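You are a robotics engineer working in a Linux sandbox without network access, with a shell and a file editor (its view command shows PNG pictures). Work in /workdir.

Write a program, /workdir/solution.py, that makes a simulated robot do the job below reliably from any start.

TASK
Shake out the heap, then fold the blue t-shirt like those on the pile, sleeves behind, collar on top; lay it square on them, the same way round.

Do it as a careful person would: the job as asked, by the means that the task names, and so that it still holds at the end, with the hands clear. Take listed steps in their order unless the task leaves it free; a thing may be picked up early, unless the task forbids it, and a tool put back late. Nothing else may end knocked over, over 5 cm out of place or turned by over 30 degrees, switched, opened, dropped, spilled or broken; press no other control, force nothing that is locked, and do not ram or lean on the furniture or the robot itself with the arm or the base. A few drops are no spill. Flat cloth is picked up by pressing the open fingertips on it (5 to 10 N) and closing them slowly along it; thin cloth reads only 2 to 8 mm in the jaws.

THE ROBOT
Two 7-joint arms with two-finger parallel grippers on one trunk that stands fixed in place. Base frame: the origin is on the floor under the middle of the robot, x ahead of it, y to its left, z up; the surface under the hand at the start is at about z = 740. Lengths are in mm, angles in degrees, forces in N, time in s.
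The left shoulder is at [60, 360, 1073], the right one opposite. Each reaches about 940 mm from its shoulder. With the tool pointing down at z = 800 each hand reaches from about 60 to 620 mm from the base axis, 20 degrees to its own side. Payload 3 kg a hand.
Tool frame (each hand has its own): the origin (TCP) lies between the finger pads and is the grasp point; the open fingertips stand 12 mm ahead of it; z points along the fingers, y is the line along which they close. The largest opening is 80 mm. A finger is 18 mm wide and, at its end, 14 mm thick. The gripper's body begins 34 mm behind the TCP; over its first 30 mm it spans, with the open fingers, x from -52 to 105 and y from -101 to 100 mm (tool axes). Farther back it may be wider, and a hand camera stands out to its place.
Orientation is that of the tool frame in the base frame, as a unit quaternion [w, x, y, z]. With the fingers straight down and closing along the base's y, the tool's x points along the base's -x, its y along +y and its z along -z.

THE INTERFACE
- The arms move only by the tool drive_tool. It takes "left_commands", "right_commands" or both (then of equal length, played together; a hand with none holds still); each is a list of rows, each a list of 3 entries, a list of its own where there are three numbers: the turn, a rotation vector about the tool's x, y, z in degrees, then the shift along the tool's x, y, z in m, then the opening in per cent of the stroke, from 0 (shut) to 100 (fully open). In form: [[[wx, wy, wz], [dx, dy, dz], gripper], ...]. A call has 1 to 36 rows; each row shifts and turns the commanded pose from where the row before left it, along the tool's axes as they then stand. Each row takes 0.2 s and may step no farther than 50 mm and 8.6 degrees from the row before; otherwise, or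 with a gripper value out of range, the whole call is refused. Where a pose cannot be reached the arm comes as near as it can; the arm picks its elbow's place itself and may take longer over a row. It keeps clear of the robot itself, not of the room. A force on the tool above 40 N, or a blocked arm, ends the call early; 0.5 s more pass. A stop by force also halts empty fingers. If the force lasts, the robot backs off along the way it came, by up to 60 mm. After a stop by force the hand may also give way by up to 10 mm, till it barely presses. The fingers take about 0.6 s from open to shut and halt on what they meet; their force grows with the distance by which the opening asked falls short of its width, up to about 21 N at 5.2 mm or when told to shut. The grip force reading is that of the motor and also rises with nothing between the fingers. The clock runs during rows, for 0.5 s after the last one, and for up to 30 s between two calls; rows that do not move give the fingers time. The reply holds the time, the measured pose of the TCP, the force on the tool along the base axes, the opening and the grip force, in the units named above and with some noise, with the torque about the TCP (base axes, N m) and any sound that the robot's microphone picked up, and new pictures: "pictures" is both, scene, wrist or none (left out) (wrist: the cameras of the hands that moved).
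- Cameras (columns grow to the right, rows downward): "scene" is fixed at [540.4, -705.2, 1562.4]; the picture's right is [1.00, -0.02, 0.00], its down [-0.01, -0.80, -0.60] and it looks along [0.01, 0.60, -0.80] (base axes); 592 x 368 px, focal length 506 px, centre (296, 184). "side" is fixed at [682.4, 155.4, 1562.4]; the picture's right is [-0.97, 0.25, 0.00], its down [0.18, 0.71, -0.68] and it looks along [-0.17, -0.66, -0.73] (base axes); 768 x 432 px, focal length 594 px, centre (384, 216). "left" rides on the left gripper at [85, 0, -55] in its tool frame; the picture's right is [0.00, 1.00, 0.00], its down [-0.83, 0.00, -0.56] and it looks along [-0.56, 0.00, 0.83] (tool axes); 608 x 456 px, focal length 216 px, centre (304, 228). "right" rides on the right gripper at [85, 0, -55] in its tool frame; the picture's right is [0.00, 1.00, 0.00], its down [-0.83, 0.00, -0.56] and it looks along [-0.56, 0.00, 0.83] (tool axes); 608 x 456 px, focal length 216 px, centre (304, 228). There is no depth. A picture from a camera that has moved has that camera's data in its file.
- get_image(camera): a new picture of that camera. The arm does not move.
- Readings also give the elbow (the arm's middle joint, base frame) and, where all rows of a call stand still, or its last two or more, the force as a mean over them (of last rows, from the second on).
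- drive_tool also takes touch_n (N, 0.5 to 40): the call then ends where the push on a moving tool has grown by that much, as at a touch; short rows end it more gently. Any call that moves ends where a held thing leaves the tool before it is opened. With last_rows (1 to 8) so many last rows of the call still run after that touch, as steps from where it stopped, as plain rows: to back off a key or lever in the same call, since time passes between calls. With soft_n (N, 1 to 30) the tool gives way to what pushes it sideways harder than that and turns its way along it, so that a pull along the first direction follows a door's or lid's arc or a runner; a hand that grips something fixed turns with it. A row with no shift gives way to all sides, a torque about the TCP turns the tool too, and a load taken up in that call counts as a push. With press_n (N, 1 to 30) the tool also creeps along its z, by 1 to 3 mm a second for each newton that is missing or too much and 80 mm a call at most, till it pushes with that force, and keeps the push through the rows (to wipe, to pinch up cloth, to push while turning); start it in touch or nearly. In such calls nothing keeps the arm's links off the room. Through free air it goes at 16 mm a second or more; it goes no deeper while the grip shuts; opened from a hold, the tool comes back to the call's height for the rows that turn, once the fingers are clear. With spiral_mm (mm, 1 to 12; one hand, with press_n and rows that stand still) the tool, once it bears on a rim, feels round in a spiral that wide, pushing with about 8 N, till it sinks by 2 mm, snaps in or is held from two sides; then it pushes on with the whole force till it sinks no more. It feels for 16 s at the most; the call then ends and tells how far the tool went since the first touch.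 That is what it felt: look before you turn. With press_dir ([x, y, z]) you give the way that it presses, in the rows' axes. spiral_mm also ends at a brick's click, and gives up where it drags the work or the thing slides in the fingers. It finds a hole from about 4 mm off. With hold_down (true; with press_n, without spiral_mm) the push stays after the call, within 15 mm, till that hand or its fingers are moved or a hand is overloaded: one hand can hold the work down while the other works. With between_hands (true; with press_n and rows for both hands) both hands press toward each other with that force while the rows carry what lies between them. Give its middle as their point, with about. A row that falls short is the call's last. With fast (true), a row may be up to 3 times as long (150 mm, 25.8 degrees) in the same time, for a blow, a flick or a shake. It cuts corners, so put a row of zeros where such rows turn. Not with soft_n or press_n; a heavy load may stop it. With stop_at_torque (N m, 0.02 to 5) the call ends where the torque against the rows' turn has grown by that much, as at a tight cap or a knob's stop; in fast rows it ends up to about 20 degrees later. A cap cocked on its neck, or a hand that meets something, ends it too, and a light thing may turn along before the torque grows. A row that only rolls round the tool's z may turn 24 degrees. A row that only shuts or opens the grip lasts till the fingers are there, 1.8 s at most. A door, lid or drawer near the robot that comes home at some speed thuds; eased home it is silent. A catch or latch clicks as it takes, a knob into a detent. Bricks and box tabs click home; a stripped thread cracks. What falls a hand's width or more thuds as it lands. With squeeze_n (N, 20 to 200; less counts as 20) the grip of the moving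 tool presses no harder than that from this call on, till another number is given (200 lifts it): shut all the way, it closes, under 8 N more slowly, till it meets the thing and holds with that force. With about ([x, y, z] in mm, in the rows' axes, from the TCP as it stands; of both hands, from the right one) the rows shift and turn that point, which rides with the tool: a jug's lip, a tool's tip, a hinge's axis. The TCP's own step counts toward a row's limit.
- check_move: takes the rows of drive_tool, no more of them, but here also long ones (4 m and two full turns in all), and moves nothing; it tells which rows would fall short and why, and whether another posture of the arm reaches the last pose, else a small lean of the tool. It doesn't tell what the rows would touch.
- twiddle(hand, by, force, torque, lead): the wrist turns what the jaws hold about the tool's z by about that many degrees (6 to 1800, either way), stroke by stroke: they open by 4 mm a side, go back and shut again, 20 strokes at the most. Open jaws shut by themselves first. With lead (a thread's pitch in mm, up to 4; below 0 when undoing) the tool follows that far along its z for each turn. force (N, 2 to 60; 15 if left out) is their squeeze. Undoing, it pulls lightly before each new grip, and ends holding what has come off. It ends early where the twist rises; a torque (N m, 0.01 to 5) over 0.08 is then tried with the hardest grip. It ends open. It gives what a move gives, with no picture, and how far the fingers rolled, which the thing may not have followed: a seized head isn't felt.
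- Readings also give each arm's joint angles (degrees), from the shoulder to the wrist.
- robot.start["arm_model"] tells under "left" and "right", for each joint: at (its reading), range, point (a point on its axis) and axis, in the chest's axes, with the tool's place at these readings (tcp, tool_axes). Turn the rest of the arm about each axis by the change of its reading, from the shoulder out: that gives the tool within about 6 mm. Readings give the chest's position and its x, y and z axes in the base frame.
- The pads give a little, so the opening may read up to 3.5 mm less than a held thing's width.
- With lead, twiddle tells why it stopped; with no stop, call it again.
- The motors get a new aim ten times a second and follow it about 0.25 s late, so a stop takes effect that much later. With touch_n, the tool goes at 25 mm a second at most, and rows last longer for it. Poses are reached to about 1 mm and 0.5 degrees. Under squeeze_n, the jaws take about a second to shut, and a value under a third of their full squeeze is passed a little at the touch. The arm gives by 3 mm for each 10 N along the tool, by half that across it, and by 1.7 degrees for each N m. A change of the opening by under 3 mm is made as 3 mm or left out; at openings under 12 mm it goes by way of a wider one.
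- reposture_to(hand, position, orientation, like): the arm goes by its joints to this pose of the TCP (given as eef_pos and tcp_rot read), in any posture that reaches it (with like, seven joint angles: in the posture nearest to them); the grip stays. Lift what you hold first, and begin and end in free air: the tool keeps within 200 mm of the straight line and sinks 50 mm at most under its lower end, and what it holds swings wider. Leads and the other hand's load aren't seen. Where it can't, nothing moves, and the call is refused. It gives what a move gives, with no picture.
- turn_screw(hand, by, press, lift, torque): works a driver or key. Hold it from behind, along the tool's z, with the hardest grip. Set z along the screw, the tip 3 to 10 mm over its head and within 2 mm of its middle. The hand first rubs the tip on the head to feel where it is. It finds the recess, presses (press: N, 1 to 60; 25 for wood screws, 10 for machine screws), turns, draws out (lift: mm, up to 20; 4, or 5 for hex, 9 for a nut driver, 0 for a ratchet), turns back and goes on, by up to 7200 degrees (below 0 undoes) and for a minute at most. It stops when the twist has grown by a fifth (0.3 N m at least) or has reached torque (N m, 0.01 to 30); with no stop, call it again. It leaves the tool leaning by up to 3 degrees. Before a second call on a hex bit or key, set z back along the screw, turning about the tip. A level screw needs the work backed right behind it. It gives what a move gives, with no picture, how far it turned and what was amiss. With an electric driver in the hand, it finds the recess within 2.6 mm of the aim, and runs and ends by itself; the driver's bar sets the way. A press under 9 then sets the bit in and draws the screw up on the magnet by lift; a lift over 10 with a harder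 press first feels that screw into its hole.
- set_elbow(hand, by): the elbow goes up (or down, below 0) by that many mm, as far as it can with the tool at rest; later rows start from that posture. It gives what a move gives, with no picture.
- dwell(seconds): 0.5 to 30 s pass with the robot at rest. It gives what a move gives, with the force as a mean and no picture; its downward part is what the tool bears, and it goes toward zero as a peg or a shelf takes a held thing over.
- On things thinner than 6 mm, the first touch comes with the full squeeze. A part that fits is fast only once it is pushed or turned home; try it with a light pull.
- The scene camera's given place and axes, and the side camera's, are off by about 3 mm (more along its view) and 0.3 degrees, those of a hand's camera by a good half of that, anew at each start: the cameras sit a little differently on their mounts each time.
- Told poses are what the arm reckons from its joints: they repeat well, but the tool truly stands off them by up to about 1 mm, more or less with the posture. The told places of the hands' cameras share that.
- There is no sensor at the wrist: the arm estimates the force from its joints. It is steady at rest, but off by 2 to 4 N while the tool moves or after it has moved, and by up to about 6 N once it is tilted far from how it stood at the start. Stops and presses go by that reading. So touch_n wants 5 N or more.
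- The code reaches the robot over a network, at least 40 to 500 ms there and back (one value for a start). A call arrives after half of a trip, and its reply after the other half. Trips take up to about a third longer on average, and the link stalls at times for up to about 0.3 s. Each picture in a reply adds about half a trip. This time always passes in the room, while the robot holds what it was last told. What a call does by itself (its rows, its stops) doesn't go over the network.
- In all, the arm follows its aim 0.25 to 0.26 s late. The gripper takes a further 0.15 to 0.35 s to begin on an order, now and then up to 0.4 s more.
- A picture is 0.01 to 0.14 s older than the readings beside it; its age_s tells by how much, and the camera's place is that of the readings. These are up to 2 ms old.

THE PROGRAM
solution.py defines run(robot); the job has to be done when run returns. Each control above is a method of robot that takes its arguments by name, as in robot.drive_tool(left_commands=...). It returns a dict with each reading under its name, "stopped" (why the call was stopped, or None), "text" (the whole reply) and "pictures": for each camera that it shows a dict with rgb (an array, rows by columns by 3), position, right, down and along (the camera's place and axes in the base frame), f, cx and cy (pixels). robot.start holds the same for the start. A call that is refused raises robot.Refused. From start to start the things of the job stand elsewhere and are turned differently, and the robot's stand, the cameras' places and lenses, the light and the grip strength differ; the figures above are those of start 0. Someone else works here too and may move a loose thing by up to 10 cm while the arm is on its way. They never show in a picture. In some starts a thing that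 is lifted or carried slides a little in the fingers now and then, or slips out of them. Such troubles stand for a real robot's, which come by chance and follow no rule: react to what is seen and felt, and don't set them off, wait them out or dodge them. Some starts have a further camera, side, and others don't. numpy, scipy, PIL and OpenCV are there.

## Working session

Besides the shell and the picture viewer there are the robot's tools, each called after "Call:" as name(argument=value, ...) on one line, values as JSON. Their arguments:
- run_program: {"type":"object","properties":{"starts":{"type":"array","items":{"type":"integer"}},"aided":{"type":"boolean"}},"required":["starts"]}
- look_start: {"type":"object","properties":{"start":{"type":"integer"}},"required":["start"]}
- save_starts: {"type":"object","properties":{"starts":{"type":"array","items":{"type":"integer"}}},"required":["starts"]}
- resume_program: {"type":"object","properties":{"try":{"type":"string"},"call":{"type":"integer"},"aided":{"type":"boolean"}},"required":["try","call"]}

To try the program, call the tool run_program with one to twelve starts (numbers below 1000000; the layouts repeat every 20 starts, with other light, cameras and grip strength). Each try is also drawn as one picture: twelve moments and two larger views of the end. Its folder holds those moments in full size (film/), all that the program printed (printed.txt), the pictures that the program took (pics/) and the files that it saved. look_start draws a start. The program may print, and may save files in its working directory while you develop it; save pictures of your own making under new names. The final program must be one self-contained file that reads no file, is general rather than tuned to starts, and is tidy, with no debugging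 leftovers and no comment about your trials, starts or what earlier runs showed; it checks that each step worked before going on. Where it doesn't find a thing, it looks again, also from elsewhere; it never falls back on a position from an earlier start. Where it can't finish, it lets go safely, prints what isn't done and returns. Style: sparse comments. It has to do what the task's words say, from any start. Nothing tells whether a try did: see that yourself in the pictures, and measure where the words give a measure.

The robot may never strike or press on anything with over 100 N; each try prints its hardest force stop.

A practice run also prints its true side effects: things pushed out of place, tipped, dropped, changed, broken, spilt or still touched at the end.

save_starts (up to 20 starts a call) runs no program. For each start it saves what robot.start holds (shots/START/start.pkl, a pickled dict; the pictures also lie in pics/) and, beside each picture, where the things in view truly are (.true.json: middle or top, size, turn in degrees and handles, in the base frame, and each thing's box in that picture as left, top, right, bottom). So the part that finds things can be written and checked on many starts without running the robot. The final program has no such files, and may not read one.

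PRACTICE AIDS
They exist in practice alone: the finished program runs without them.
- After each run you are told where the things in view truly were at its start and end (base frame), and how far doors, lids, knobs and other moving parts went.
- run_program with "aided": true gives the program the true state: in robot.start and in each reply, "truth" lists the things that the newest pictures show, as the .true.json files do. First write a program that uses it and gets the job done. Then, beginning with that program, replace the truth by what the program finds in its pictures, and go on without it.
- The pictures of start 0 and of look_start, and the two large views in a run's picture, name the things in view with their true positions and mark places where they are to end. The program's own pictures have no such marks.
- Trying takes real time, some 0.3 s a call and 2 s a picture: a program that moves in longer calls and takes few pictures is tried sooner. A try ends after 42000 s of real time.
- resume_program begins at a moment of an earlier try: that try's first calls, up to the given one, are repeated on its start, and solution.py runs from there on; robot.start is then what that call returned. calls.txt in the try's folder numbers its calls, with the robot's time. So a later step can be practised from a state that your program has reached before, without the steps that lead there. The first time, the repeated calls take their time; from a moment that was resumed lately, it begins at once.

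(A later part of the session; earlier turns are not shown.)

View /workdir/view/sheet_scene.png

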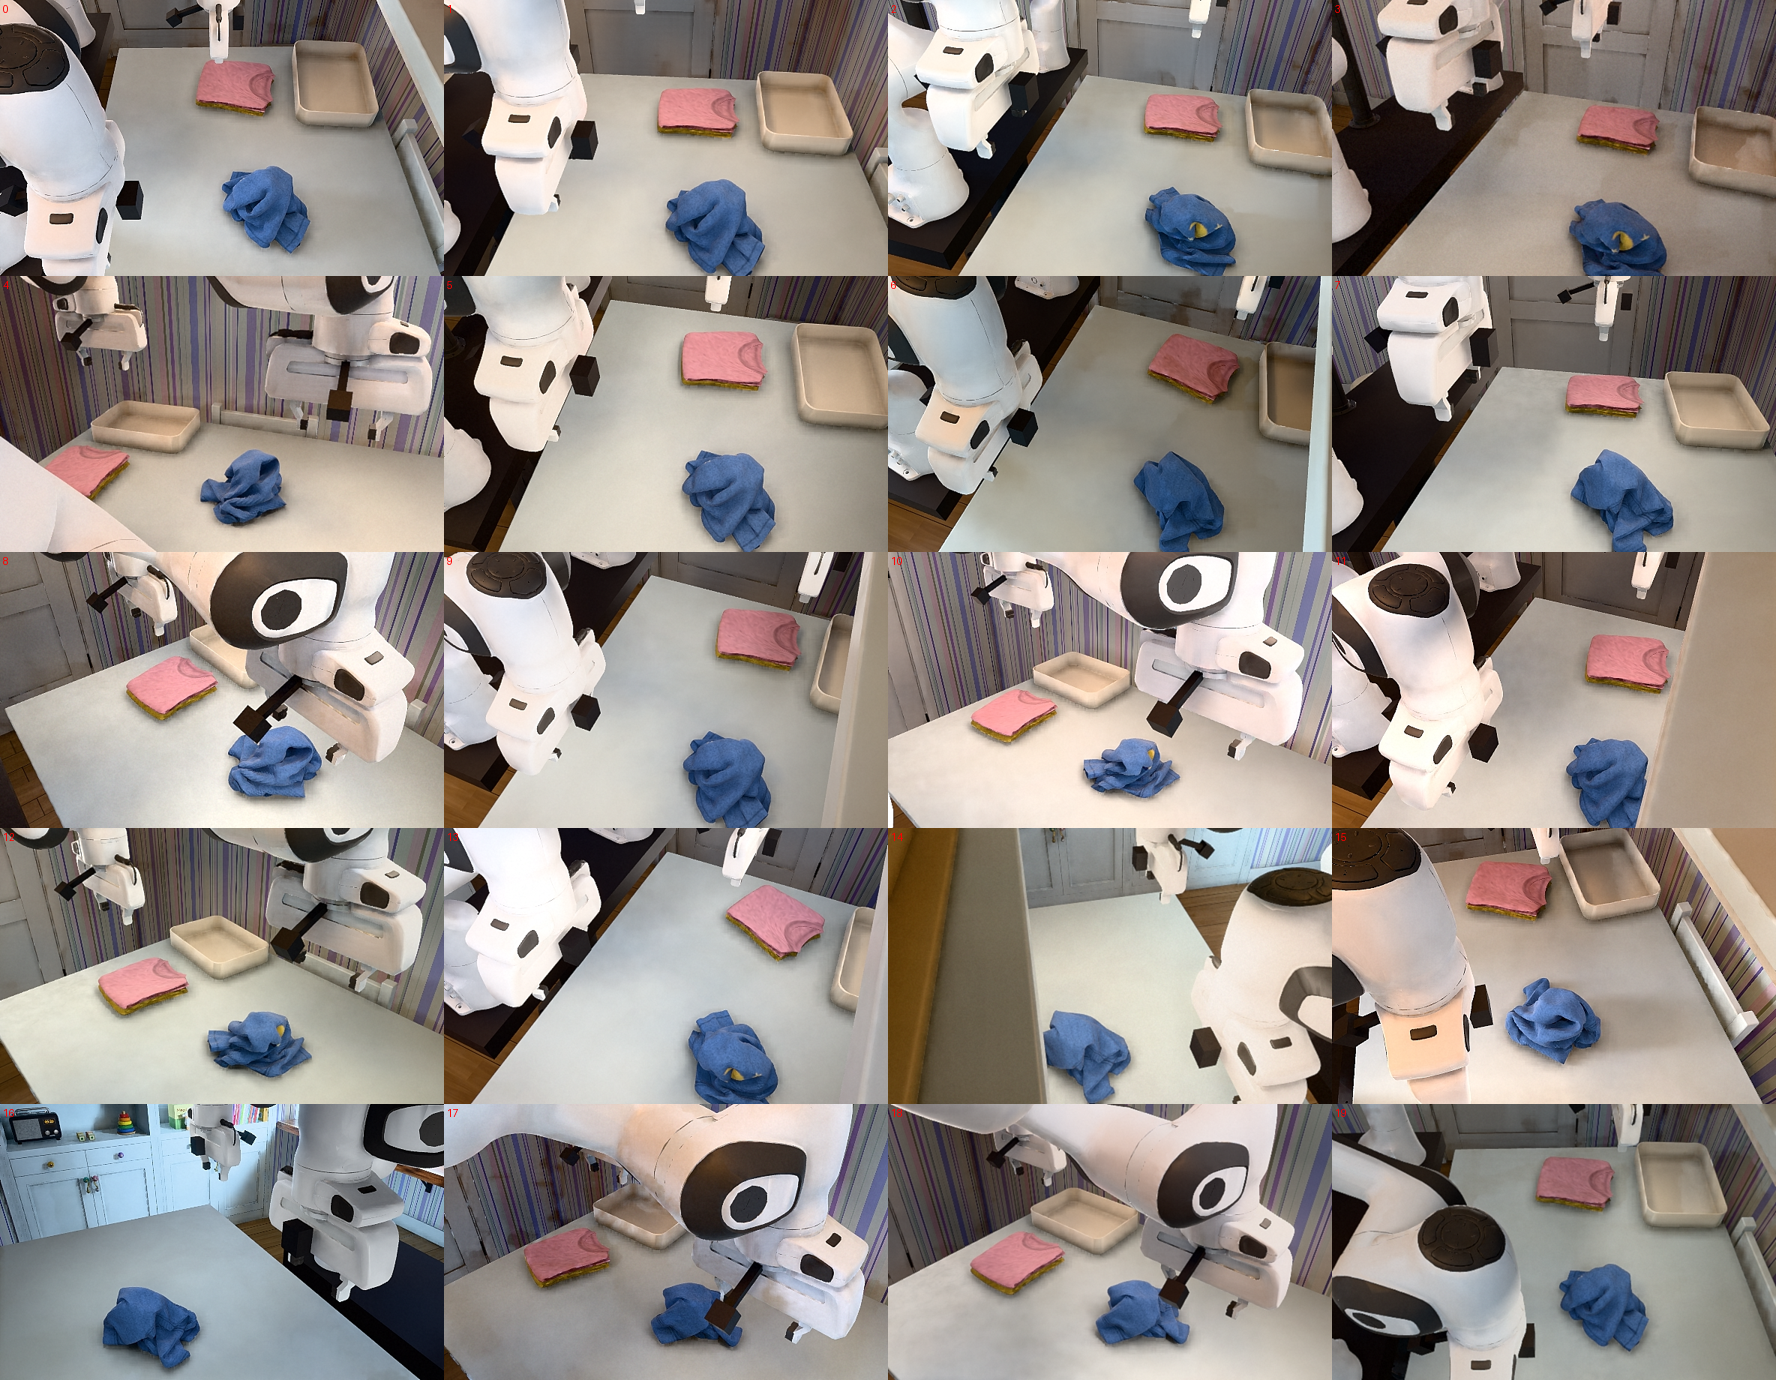

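View /workdir/view/sheet_side.png

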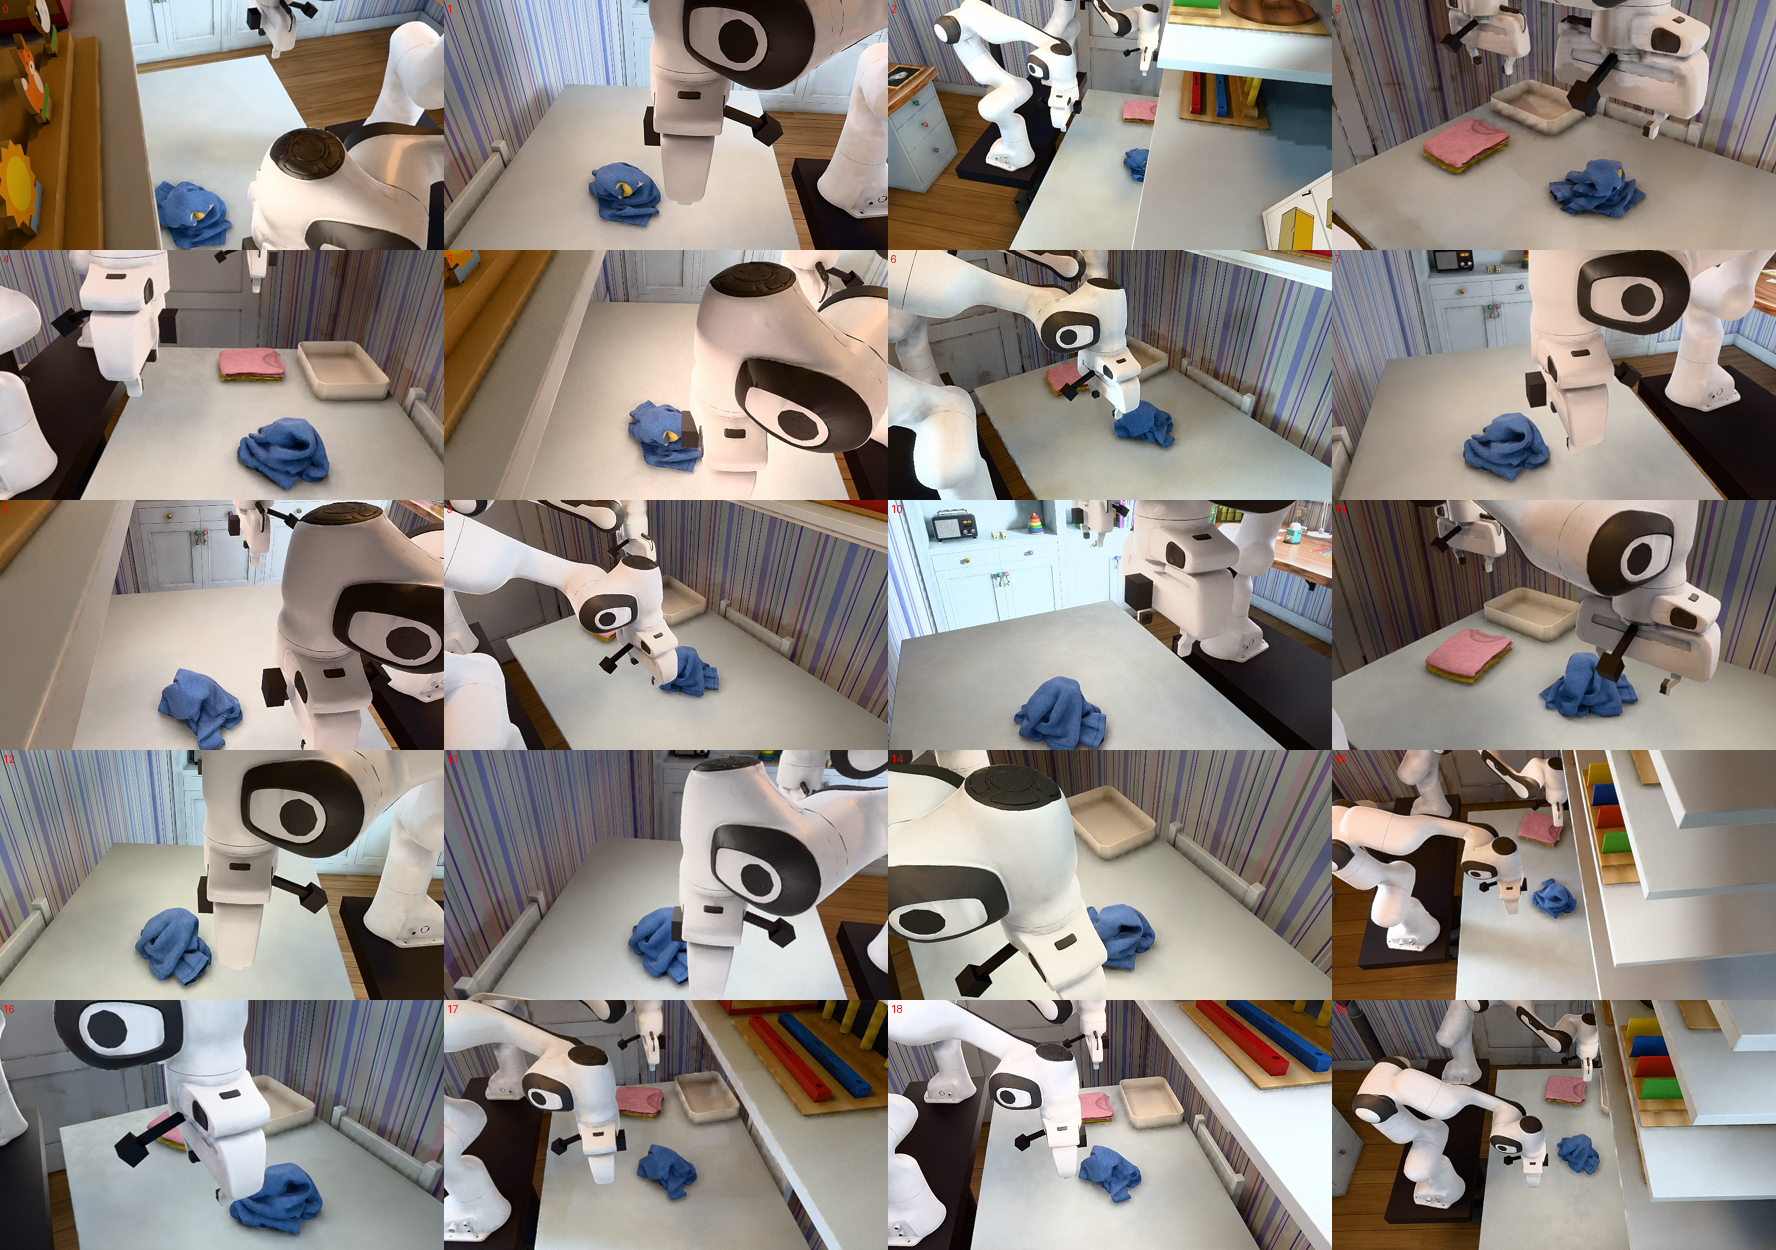

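View /workdir/view/sheet_left.png

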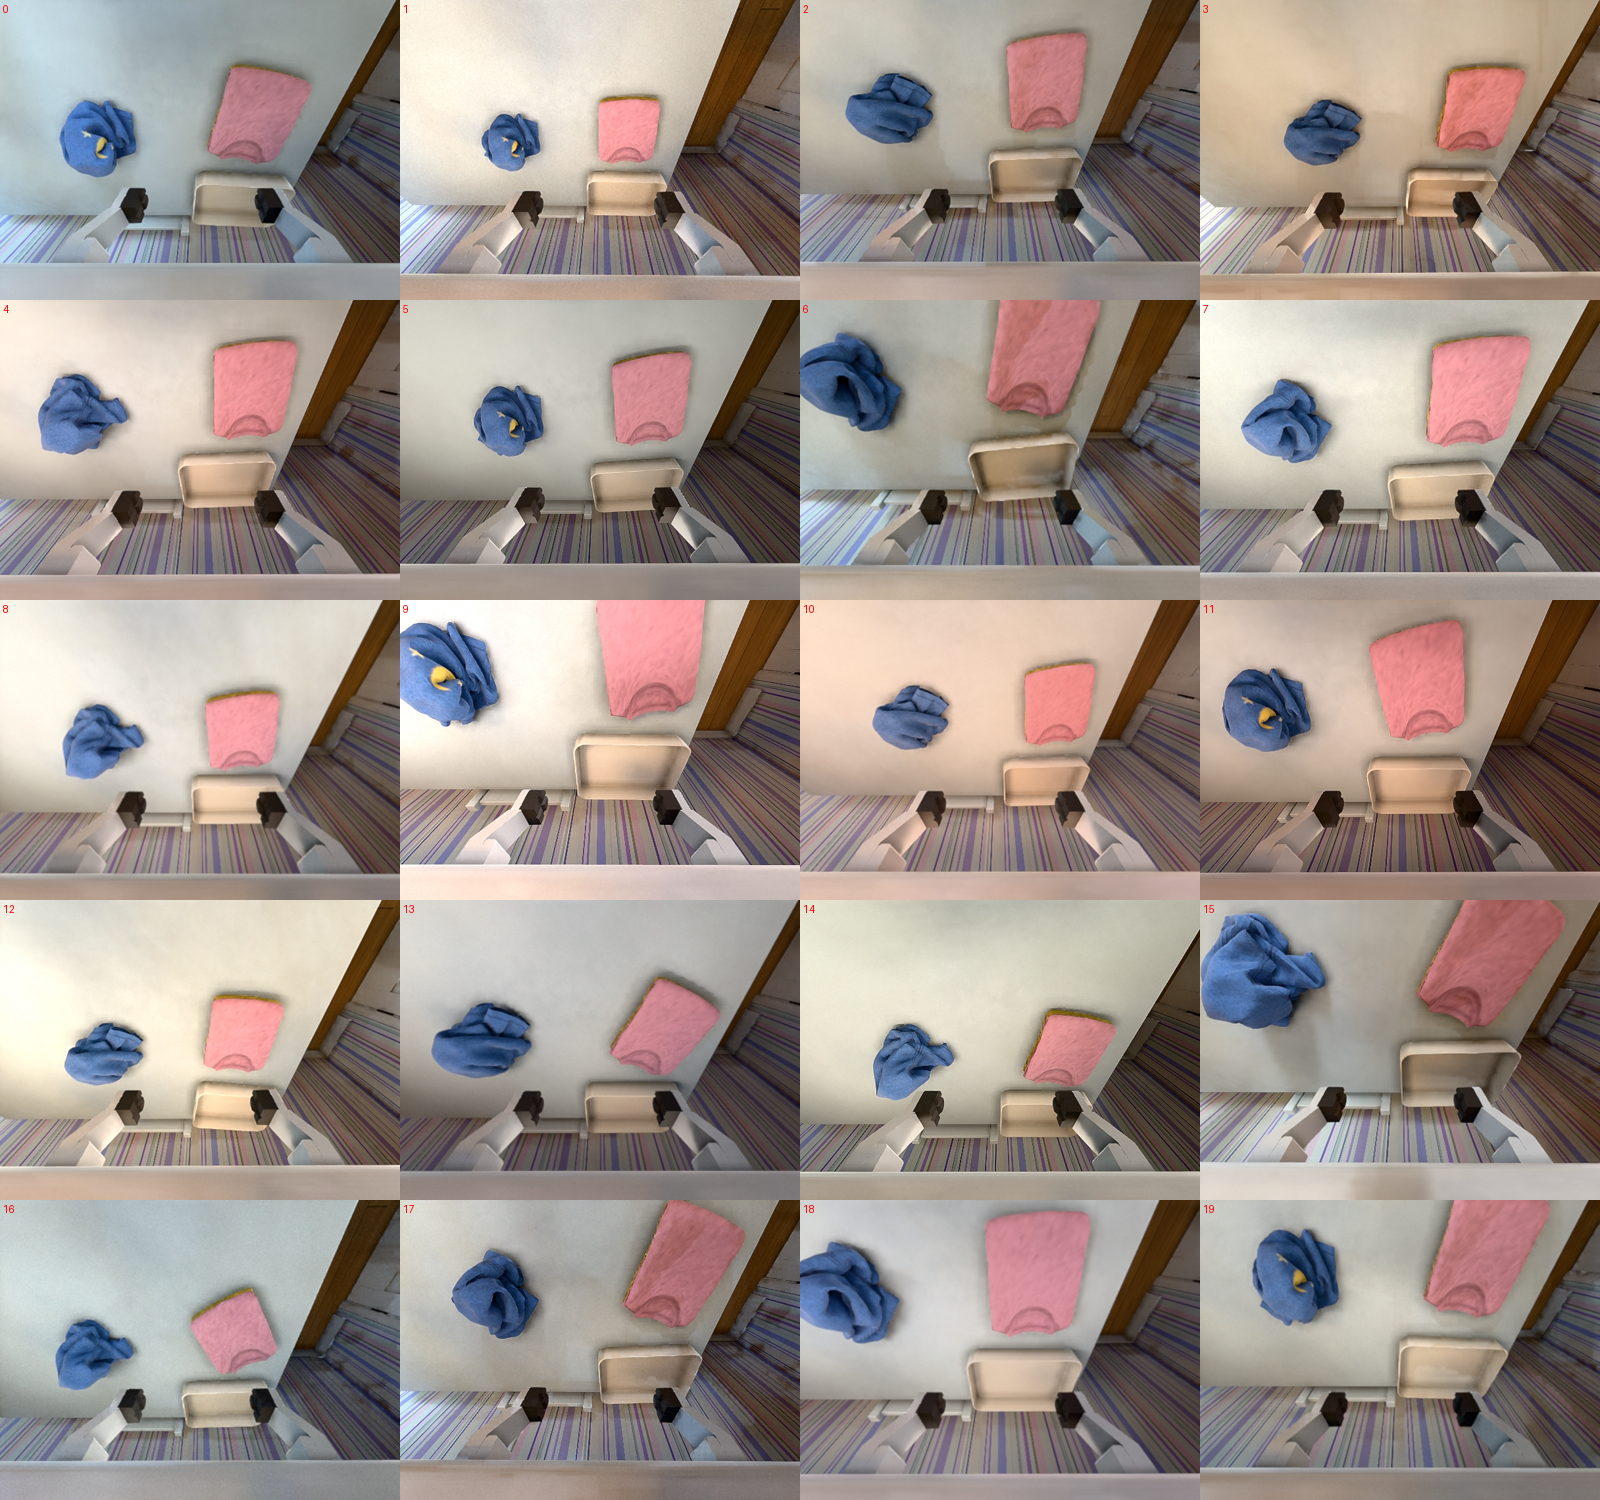

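View /workdir/view/sheet_right.png

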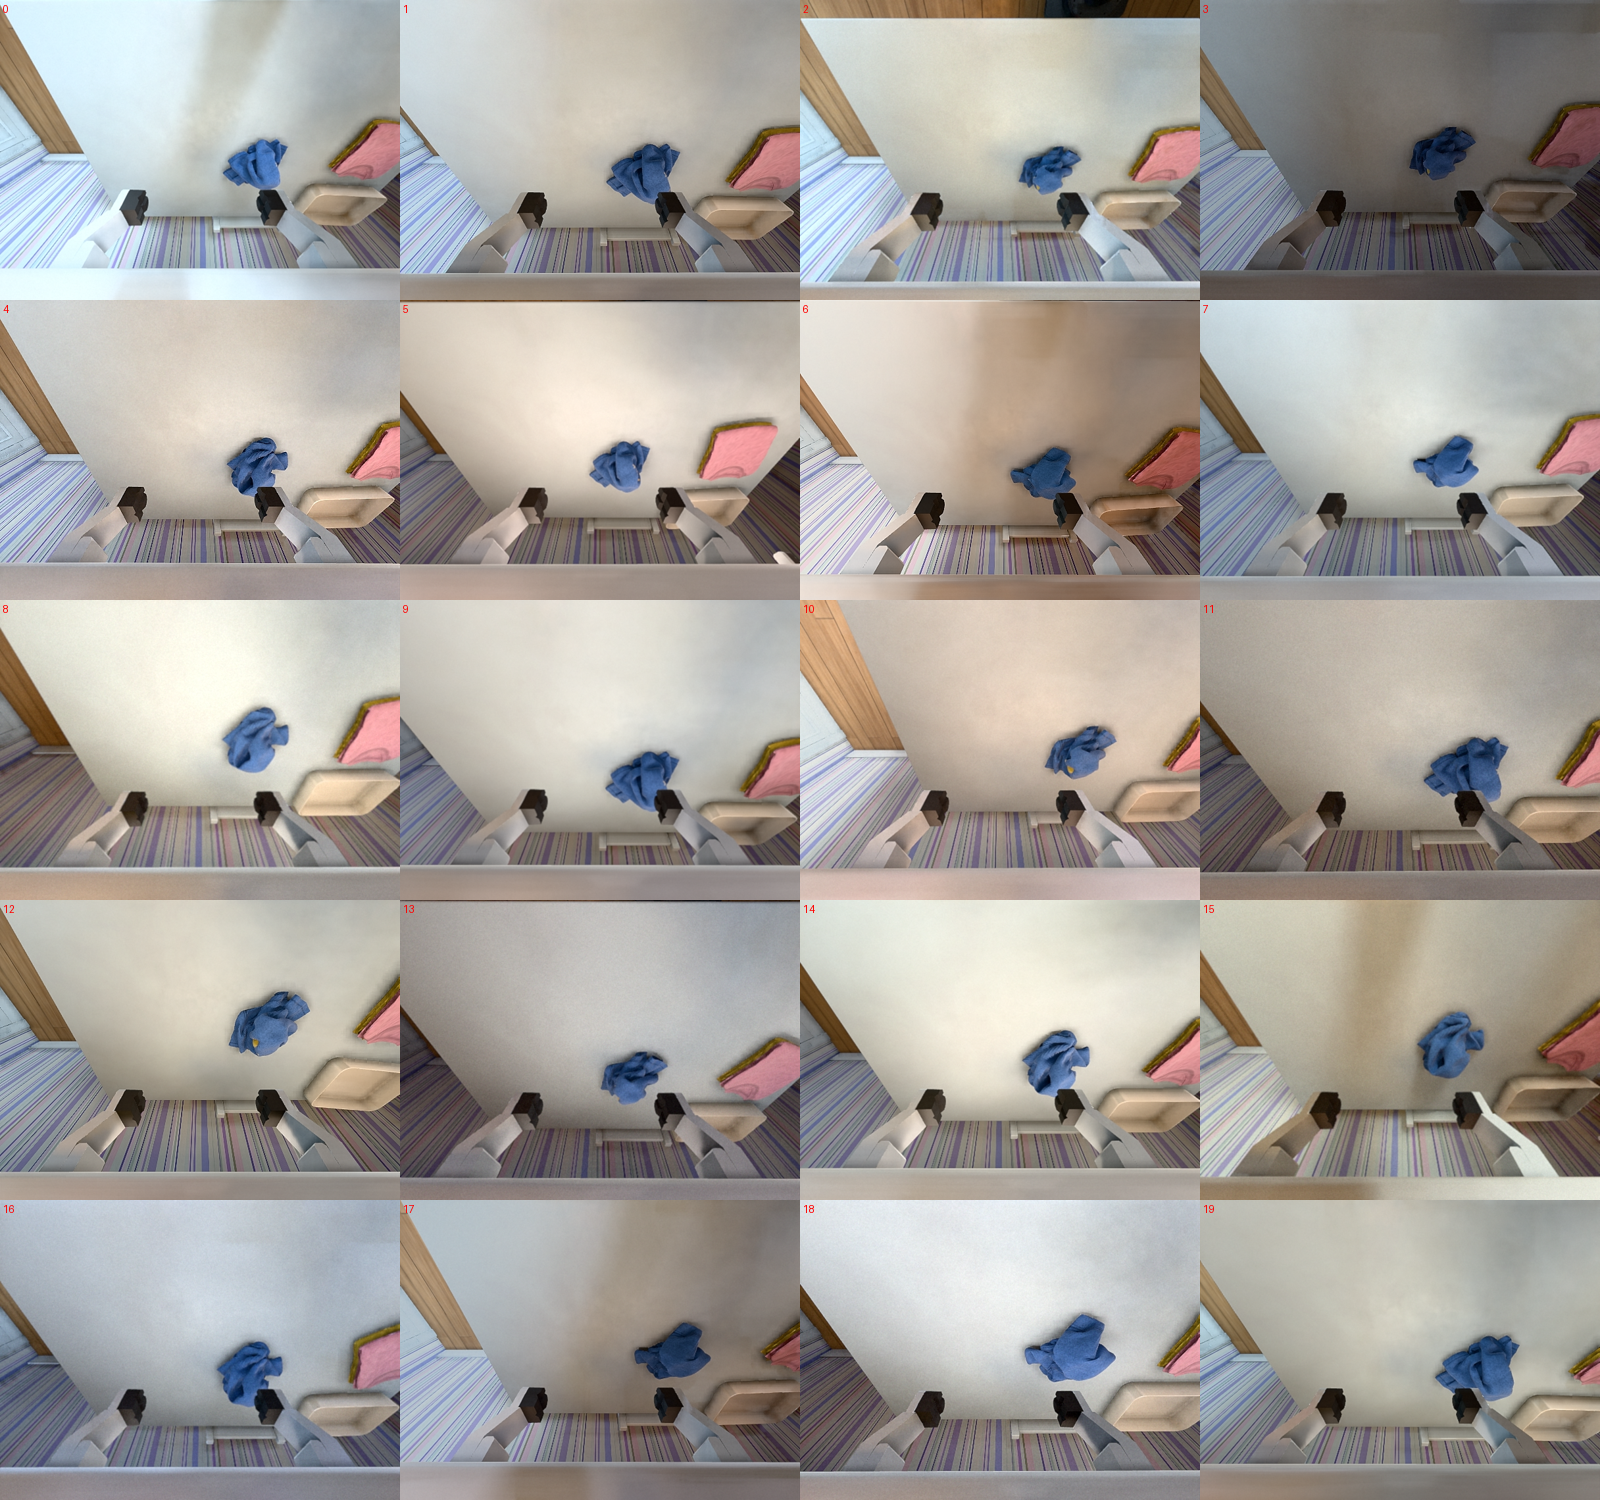

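```bash
cd /workdir; cat > dev/ortho.py <<'E'
import pickle,numpy as np,cv2,sys
def ortho(p,z=740,x0=100,x1=1150,y0=-1150,y1=550,res=2.0):
    xs=np.arange(x1,x0,-res); ys=np.arange(y1,y0,-res)
    X,Y=np.meshgrid(xs,ys,indexing='ij')
    P=np.stack([X,Y,np.full_like(X,z)],-1)-np.array(p['position'])
    d=P@np.array(p['along']); d=np.where(d<1,1e-3,d)
    u=P@np.array(p['right'])/d*p['f']+p['cx']-.5; v=P@np.array(p['down'])/d*p['f']+p['cy']-.5
    im=cv2.remap(p['rgb'],u.astype('f4'),v.astype('f4'),cv2.INTER_LINEAR)
    for x in range(200,1101,100):
        r=int((x1-x)/res); cv2.line(im,(0,r),(8,r),(255,0,0)); cv2.putText(im,str(x),(10,r+4),0,.35,(255,0,0))
        for y in range(-1100,501,100):
            c=int((y1-y)/res); cv2.circle(im,(c,r),1,(255,0,0),-1)
    for y in range(-1100,501,100):
        c=int((y1-y)/res); cv2.putText(im,str(y),(c-12,12),0,.35,(255,0,0))
    return im
if __name__=='__main__':
    rows=[]
    for i in (2,19,12):
        s=pickle.load(open(f'shots/{i}/start.pkl','rb'))
        rows.append(np.hstack([ortho(s['pictures'][c]) for c in ('left','right')]))
    cv2.imwrite('view/o.png',np.vstack(rows)[...,::-1])
E
python3 dev/ortho.py; python3 - <<'E'
import pickle,cv2,numpy as np
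ims=[]
for i in (2,15,19,17):
    s=pickle.load(open(f'/workdir/shots/{i}/start.pkl','rb')); p=s['pictures']['side']; print(i,{k:v for k,v in p.items() if k!='rgb'})
    ims.append(p['rgb'])
cv2.imwrite('/workdir/view/s.png',np.vstack([np.hstack(ims[:2]),np.hstack(ims[2:])])[...,::-1])
E
```

```text
2 {'position': array([  723.8, -1436.5,  1864.5]), 'right': array([0.978 , 0.2088, 0.    ]), 'down': array([ 0.1288, -0.6034, -0.787 ]), 'along': array([-0.1643,  0.7696, -0.617 ]), 'f': 593.5, 'cx': 384.0, 'cy': 216.0, 'age_s': 0.1}
15 {'position': array([  575.6, -1038.2,  2145.7]), 'right': array([ 0.9959, -0.0904,  0.    ]), 'down': array([-0.0755, -0.8311, -0.5509]), 'along': array([ 0.0498,  0.5487, -0.8345]), 'f': 593.5, 'cx': 384.0, 'cy': 216.0, 'age_s': 0.118}
19 {'position': array([  516.5, -1060.6,  2156. ]), 'right': array([ 0.9998, -0.0223,  0.    ]), 'down': array([-0.0179, -0.8035, -0.595 ]), 'along': array([ 0.0132,  0.5949, -0.8037]), 'f': 593.5, 'cx': 384.0, 'cy': 216.0, 'age_s': 0.096}
17 {'position': array([  509. , -1093.2,  1667.2]), 'right': array([ 0.9851, -0.1717,  0.    ]), 'down': array([-0.1115, -0.6395, -0.7607]), 'along': array([ 0.1306,  0.7494, -0.6492]), 'f': 593.5, 'cx': 384.0, 'cy': 216.0, 'age_s': 0.101}
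```

View /workdir/view/o.png

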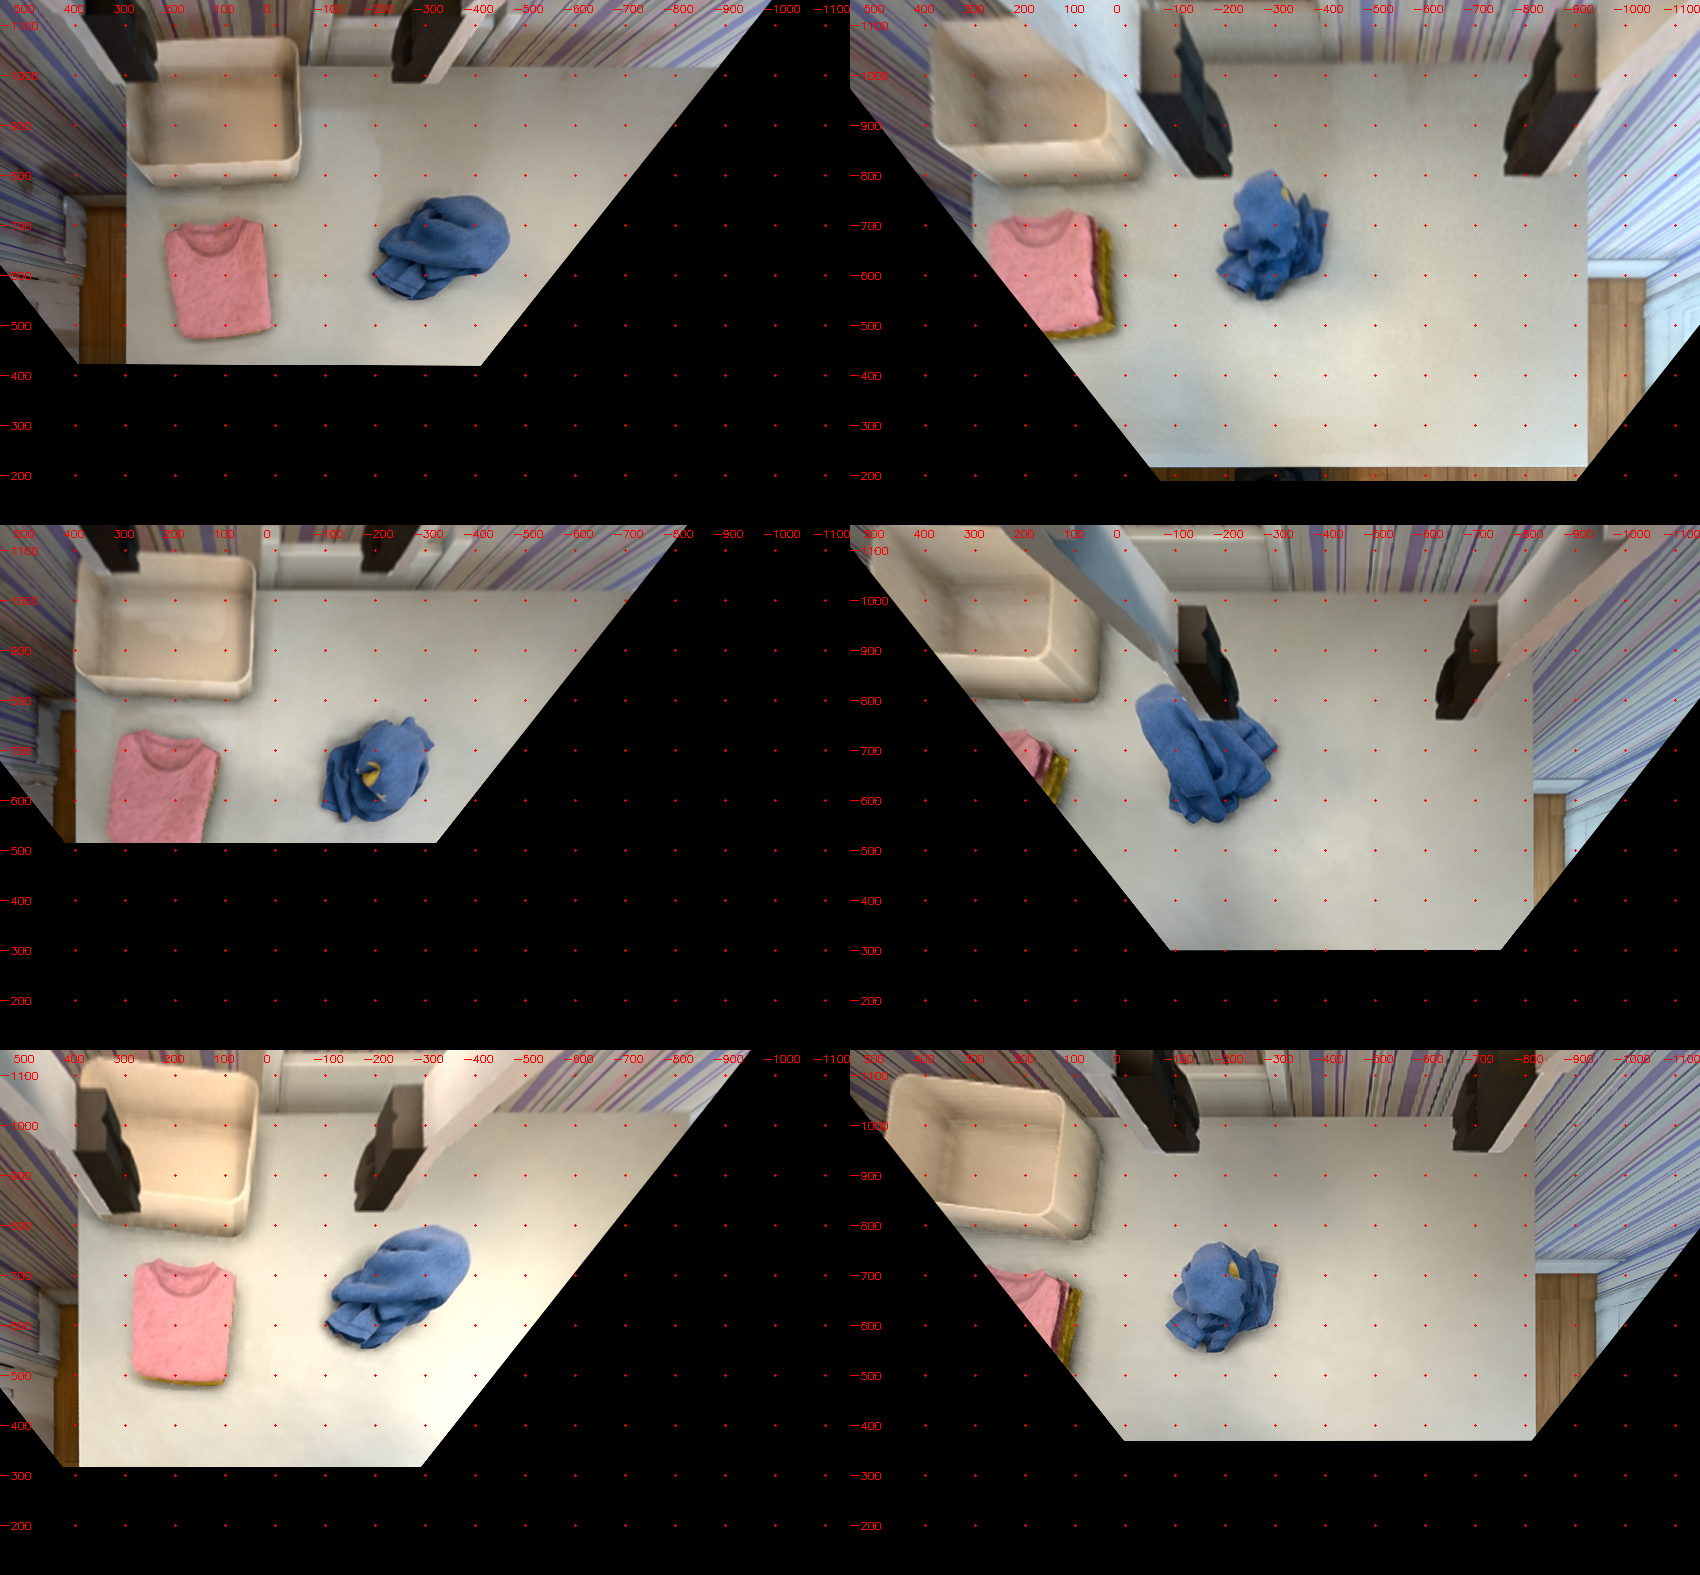

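View /workdir/view/s.png

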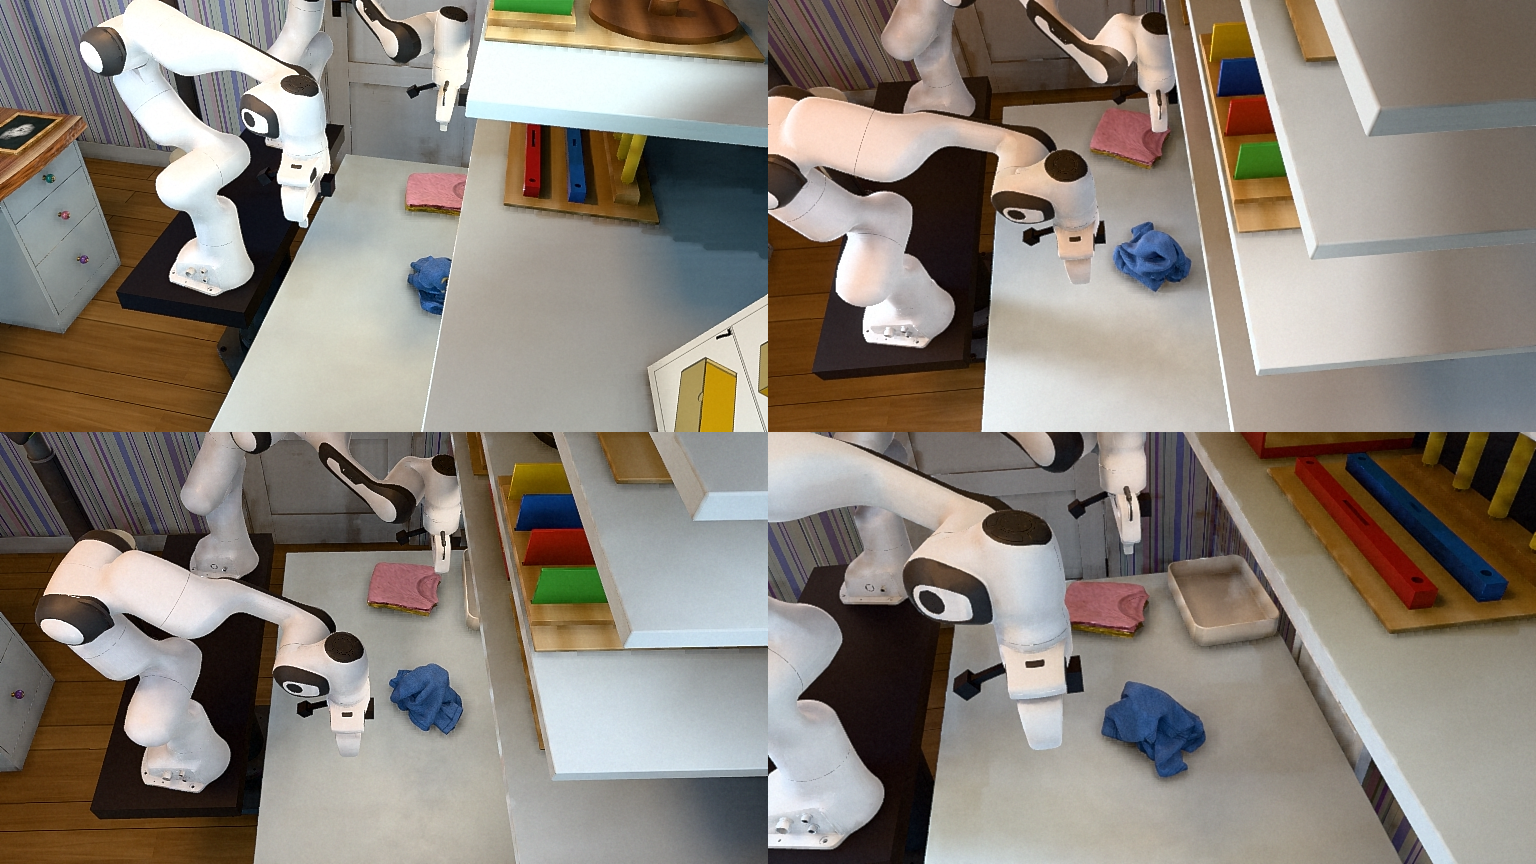

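```bash
cd /workdir; python3 - <<'E'
import pickle,numpy as np
def ray(i,c,u,v):
    p=pickle.load(open(f'shots/{i}/start.pkl','rb'))['pictures'][c]
    d=p['along']+p['right']*(u-p['cx'])/p['f']+p['down']*(v-p['cy'])/p['f']
    return p['position'],d
obs=[(2,'side',475,125),(2,'side',421,430),(15,'side',1228-768,430),(15,'side',1172-768,100),(19,'side',515,430),(17,'side',1440-768,860-432),(17,'side',1200-768,500-432),(0,'side',236,130),(0,'side',278,425),(0,'scene',590,150)]
A=[];b=[]
for o in obs:
    p,d=ray(*o); n=np.array([d[2],-d[0]]);n/=np.linalg.norm(n);A.append(n);b.append(n@p[[0,2]])
    print(o,[ (z,round(p[0]+d[0]*(z-p[2])/d[2])) for z in (1250,1300,1350,1400,1450)])
r=np.linalg.lstsq(np.array(A),np.array(b),rcond=None)[0];print(r,np.array(A)@r-b)
E
```

```text
(2, 'side', 475, 125) [(1250, 682), (1300, 685), (1350, 688), (1400, 692), (1450, 695)]
(2, 'side', 421, 430) [(1250, 685), (1300, 688), (1350, 691), (1400, 694), (1450, 698)]
(15, 'side', 460, 430) [(1250, 706), (1300, 698), (1350, 691), (1400, 684), (1450, 677)]
(15, 'side', 404, 100) [(1250, 697), (1300, 690), (1350, 683), (1400, 676), (1450, 670)]
(19, 'side', 515, 430) [(1250, 719), (1300, 708), (1350, 697), (1400, 685), (1450, 674)]
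(17, 'side', 672, 428) [(1250, 767), (1300, 736), (1350, 705), (1400, 674), (1450, 643)]
(17, 'side', 432, 68) [(1250, 725), (1300, 699), (1350, 673), (1400, 647), (1450, 622)]
(0, 'side', 236, 130) [(1250, 704), (1300, 700), (1350, 697), (1400, 693), (1450, 690)]
(0, 'side', 278, 425) [(1250, 704), (1300, 700), (1350, 697), (1400, 693), (1450, 690)]
(0, 'scene', 590, 150) [(1250, 784), (1300, 745), (1350, 706), (1400, 667), (1450, 628)]
[ 690.71741477 1358.29986418] [ -1.68547293   1.11157254  -0.70801111  -8.74425173   3.85549582
   7.71783242 -19.24293572   5.49203411   5.55234195   7.20308592]
```

```bash
cd /workdir; cat > dev/base.py <<'E'
import math, time
import numpy as np, cv2
from scipy.spatial.transform import Rotation as Rot, Slerp

HANDS = ('left', 'right')
TABLE = 740.0
V = lambda *a: np.array(a, float)
unit = lambda v: np.asarray(v, float) / (np.linalg.norm(v) + 1e-12)


def frame(z, y):
    z = unit(z); y = unit(np.asarray(y, float) - z * np.dot(y, z))
    return Rot.from_matrix(np.stack([np.cross(y, z), y, z], 1))


def down(yaw=0.0, lean=(0.0, 0.0)):
    """Fingers down, turned by yaw about the vertical, tips leaning by the given degrees toward x and y."""
    r = Rot.from_euler('z', yaw, degrees=True) * frame((0, 0, -1), (0, 1, 0))
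    return Rot.from_rotvec(np.radians([lean[1], -lean[0], 0])) * r


class Bot:
    def __init__(self, robot):
        self.r = robot
        self.last = robot.start
        self.grip = {h: (100.0 if robot.start[h + '_finger_gap'] > 70 else 0.0 if robot.start[h + '_finger_gap'] < 15 else robot.start[h + '_finger_gap'] / .8) for h in HANDS}
        self.t0 = time.time()

    def pos(self, h): return np.array(self.last[h + '_eef_pos'], float)
    def rot(self, h):
        q = self.last[h + '_tcp_rot']
        return Rot.from_quat([q[1], q[2], q[3], q[0]])
    def gap(self, h): return self.last[h + '_finger_gap']

    def rows(self, h, poses):
        p, r, out = self.pos(h), self.rot(h), []
        for q, s, g in poses:
            out.append([np.degrees((r.inv() * s).as_rotvec()).tolist(), (r.inv().apply(q - p) / 1000).tolist(), float(g)])
            p, r = q, s
        return out

    def play(self, tracks, pictures='none', **kw):
        n = len(next(iter(tracks.values())))
        rows = {h: self.rows(h, t) for h, t in tracks.items()}
        for i in range(0, n, 36):
            self.last = self.r.drive_tool(pictures=pictures if i + 36 >= n else 'none', **{h + '_commands': r[i:i + 36] for h, r in rows.items()}, **kw)
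            if self.last['stopped']:
                break
        for h, t in tracks.items():
            self.grip[h] = t[-1][2]
        s = ' | '.join(f"{h} at {self.pos(h).round(0)} err {np.linalg.norm(self.pos(h) - t[-1][0]):.1f} {np.degrees((self.rot(h).inv() * t[-1][1]).magnitude()):.1f}d gap {self.gap(h)} F {self.last[h + '_ft_force']}" for h, t in tracks.items())
        print(f"[{self.last['time']:.1f} real {time.time() - self.t0:.0f}] n={n} {s} {self.last['stopped'] or ''}")
        return self.last

    def go(self, *legs, step=45.0, turn=8.0, **kw):
        """Each leg maps a hand to (position, rotation, grip); None keeps what was."""
        hands = [h for h in HANDS if any(h in l for l in legs)]
        cur = {h: (self.pos(h), self.rot(h), self.grip[h]) for h in hands}
        tracks = {h: [] for h in hands}
        for leg in legs:
            to = {}
            for h in hands:
                t = tuple(leg.get(h, ())) + (None,) * 3
                to[h] = tuple(c if a is None else a for a, c in zip(t, cur[h]))
                to[h] = (np.array(to[h][0], float),) + to[h][1:]
            n = max([leg.get('n', 1)] + [math.ceil(max(np.linalg.norm(to[h][0] - cur[h][0]) / leg.get('step', step), np.degrees((cur[h][1].inv() * to[h][1]).magnitude()) / turn)) for h in hands])
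            for h in hands:
                (p, r, g), (q, s, k) = cur[h], to[h]
                w = (r.inv() * s).as_rotvec()
                tracks[h] += [(p + (q - p) * i / n, r * Rot.from_rotvec(w * i / n), g + (k - g) * i / n) for i in range(1, n + 1)]
            cur = to
        return self.play(tracks, **kw)

    def pic(self, cam):
        return self.r.get_image(camera=cam)['pictures'][cam]
E
cat > dev/e1.py <<'E'

def run(robot):
    import os
    print(os.getcwd(), os.listdir('.'), os.path.exists('/workdir/dev'), os.cpu_count())
    b = Bot(robot)
    t = [x for x in robot.start['truth'] if x['name'].startswith('blue')][0]
    c = V(*t['centre'])
    r = b.go({'left': (V(400, 150, 1100), down(0))}, {'right': (V(c[0], c[1], 900), down(0))}, pictures='both')
    print(r['text'])
    r = b.go({'right': (V(c[0], c[1], 790), None)}, step=25, pictures='wrist')
    r = b.go({'right': (None, None, 0), 'n': 5}, {'n': 2}, pictures='wrist')
    print(r['text'])
    r = b.go({'right': (V(520, -300, 1000),)}, {'right': (V(500, -300, 1300),)}, pictures='both')
    print(r['text'], r.get('truth'))
    r = b.go({'left': (V(420, 100, 1000), frame((0.2, -1, -0.3), (1, 0, 0)))}, pictures='both')
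    print(r['text'], r.get('truth'))
E
cat dev/base.py dev/e1.py > solution.py
```

```text
(no output)
```

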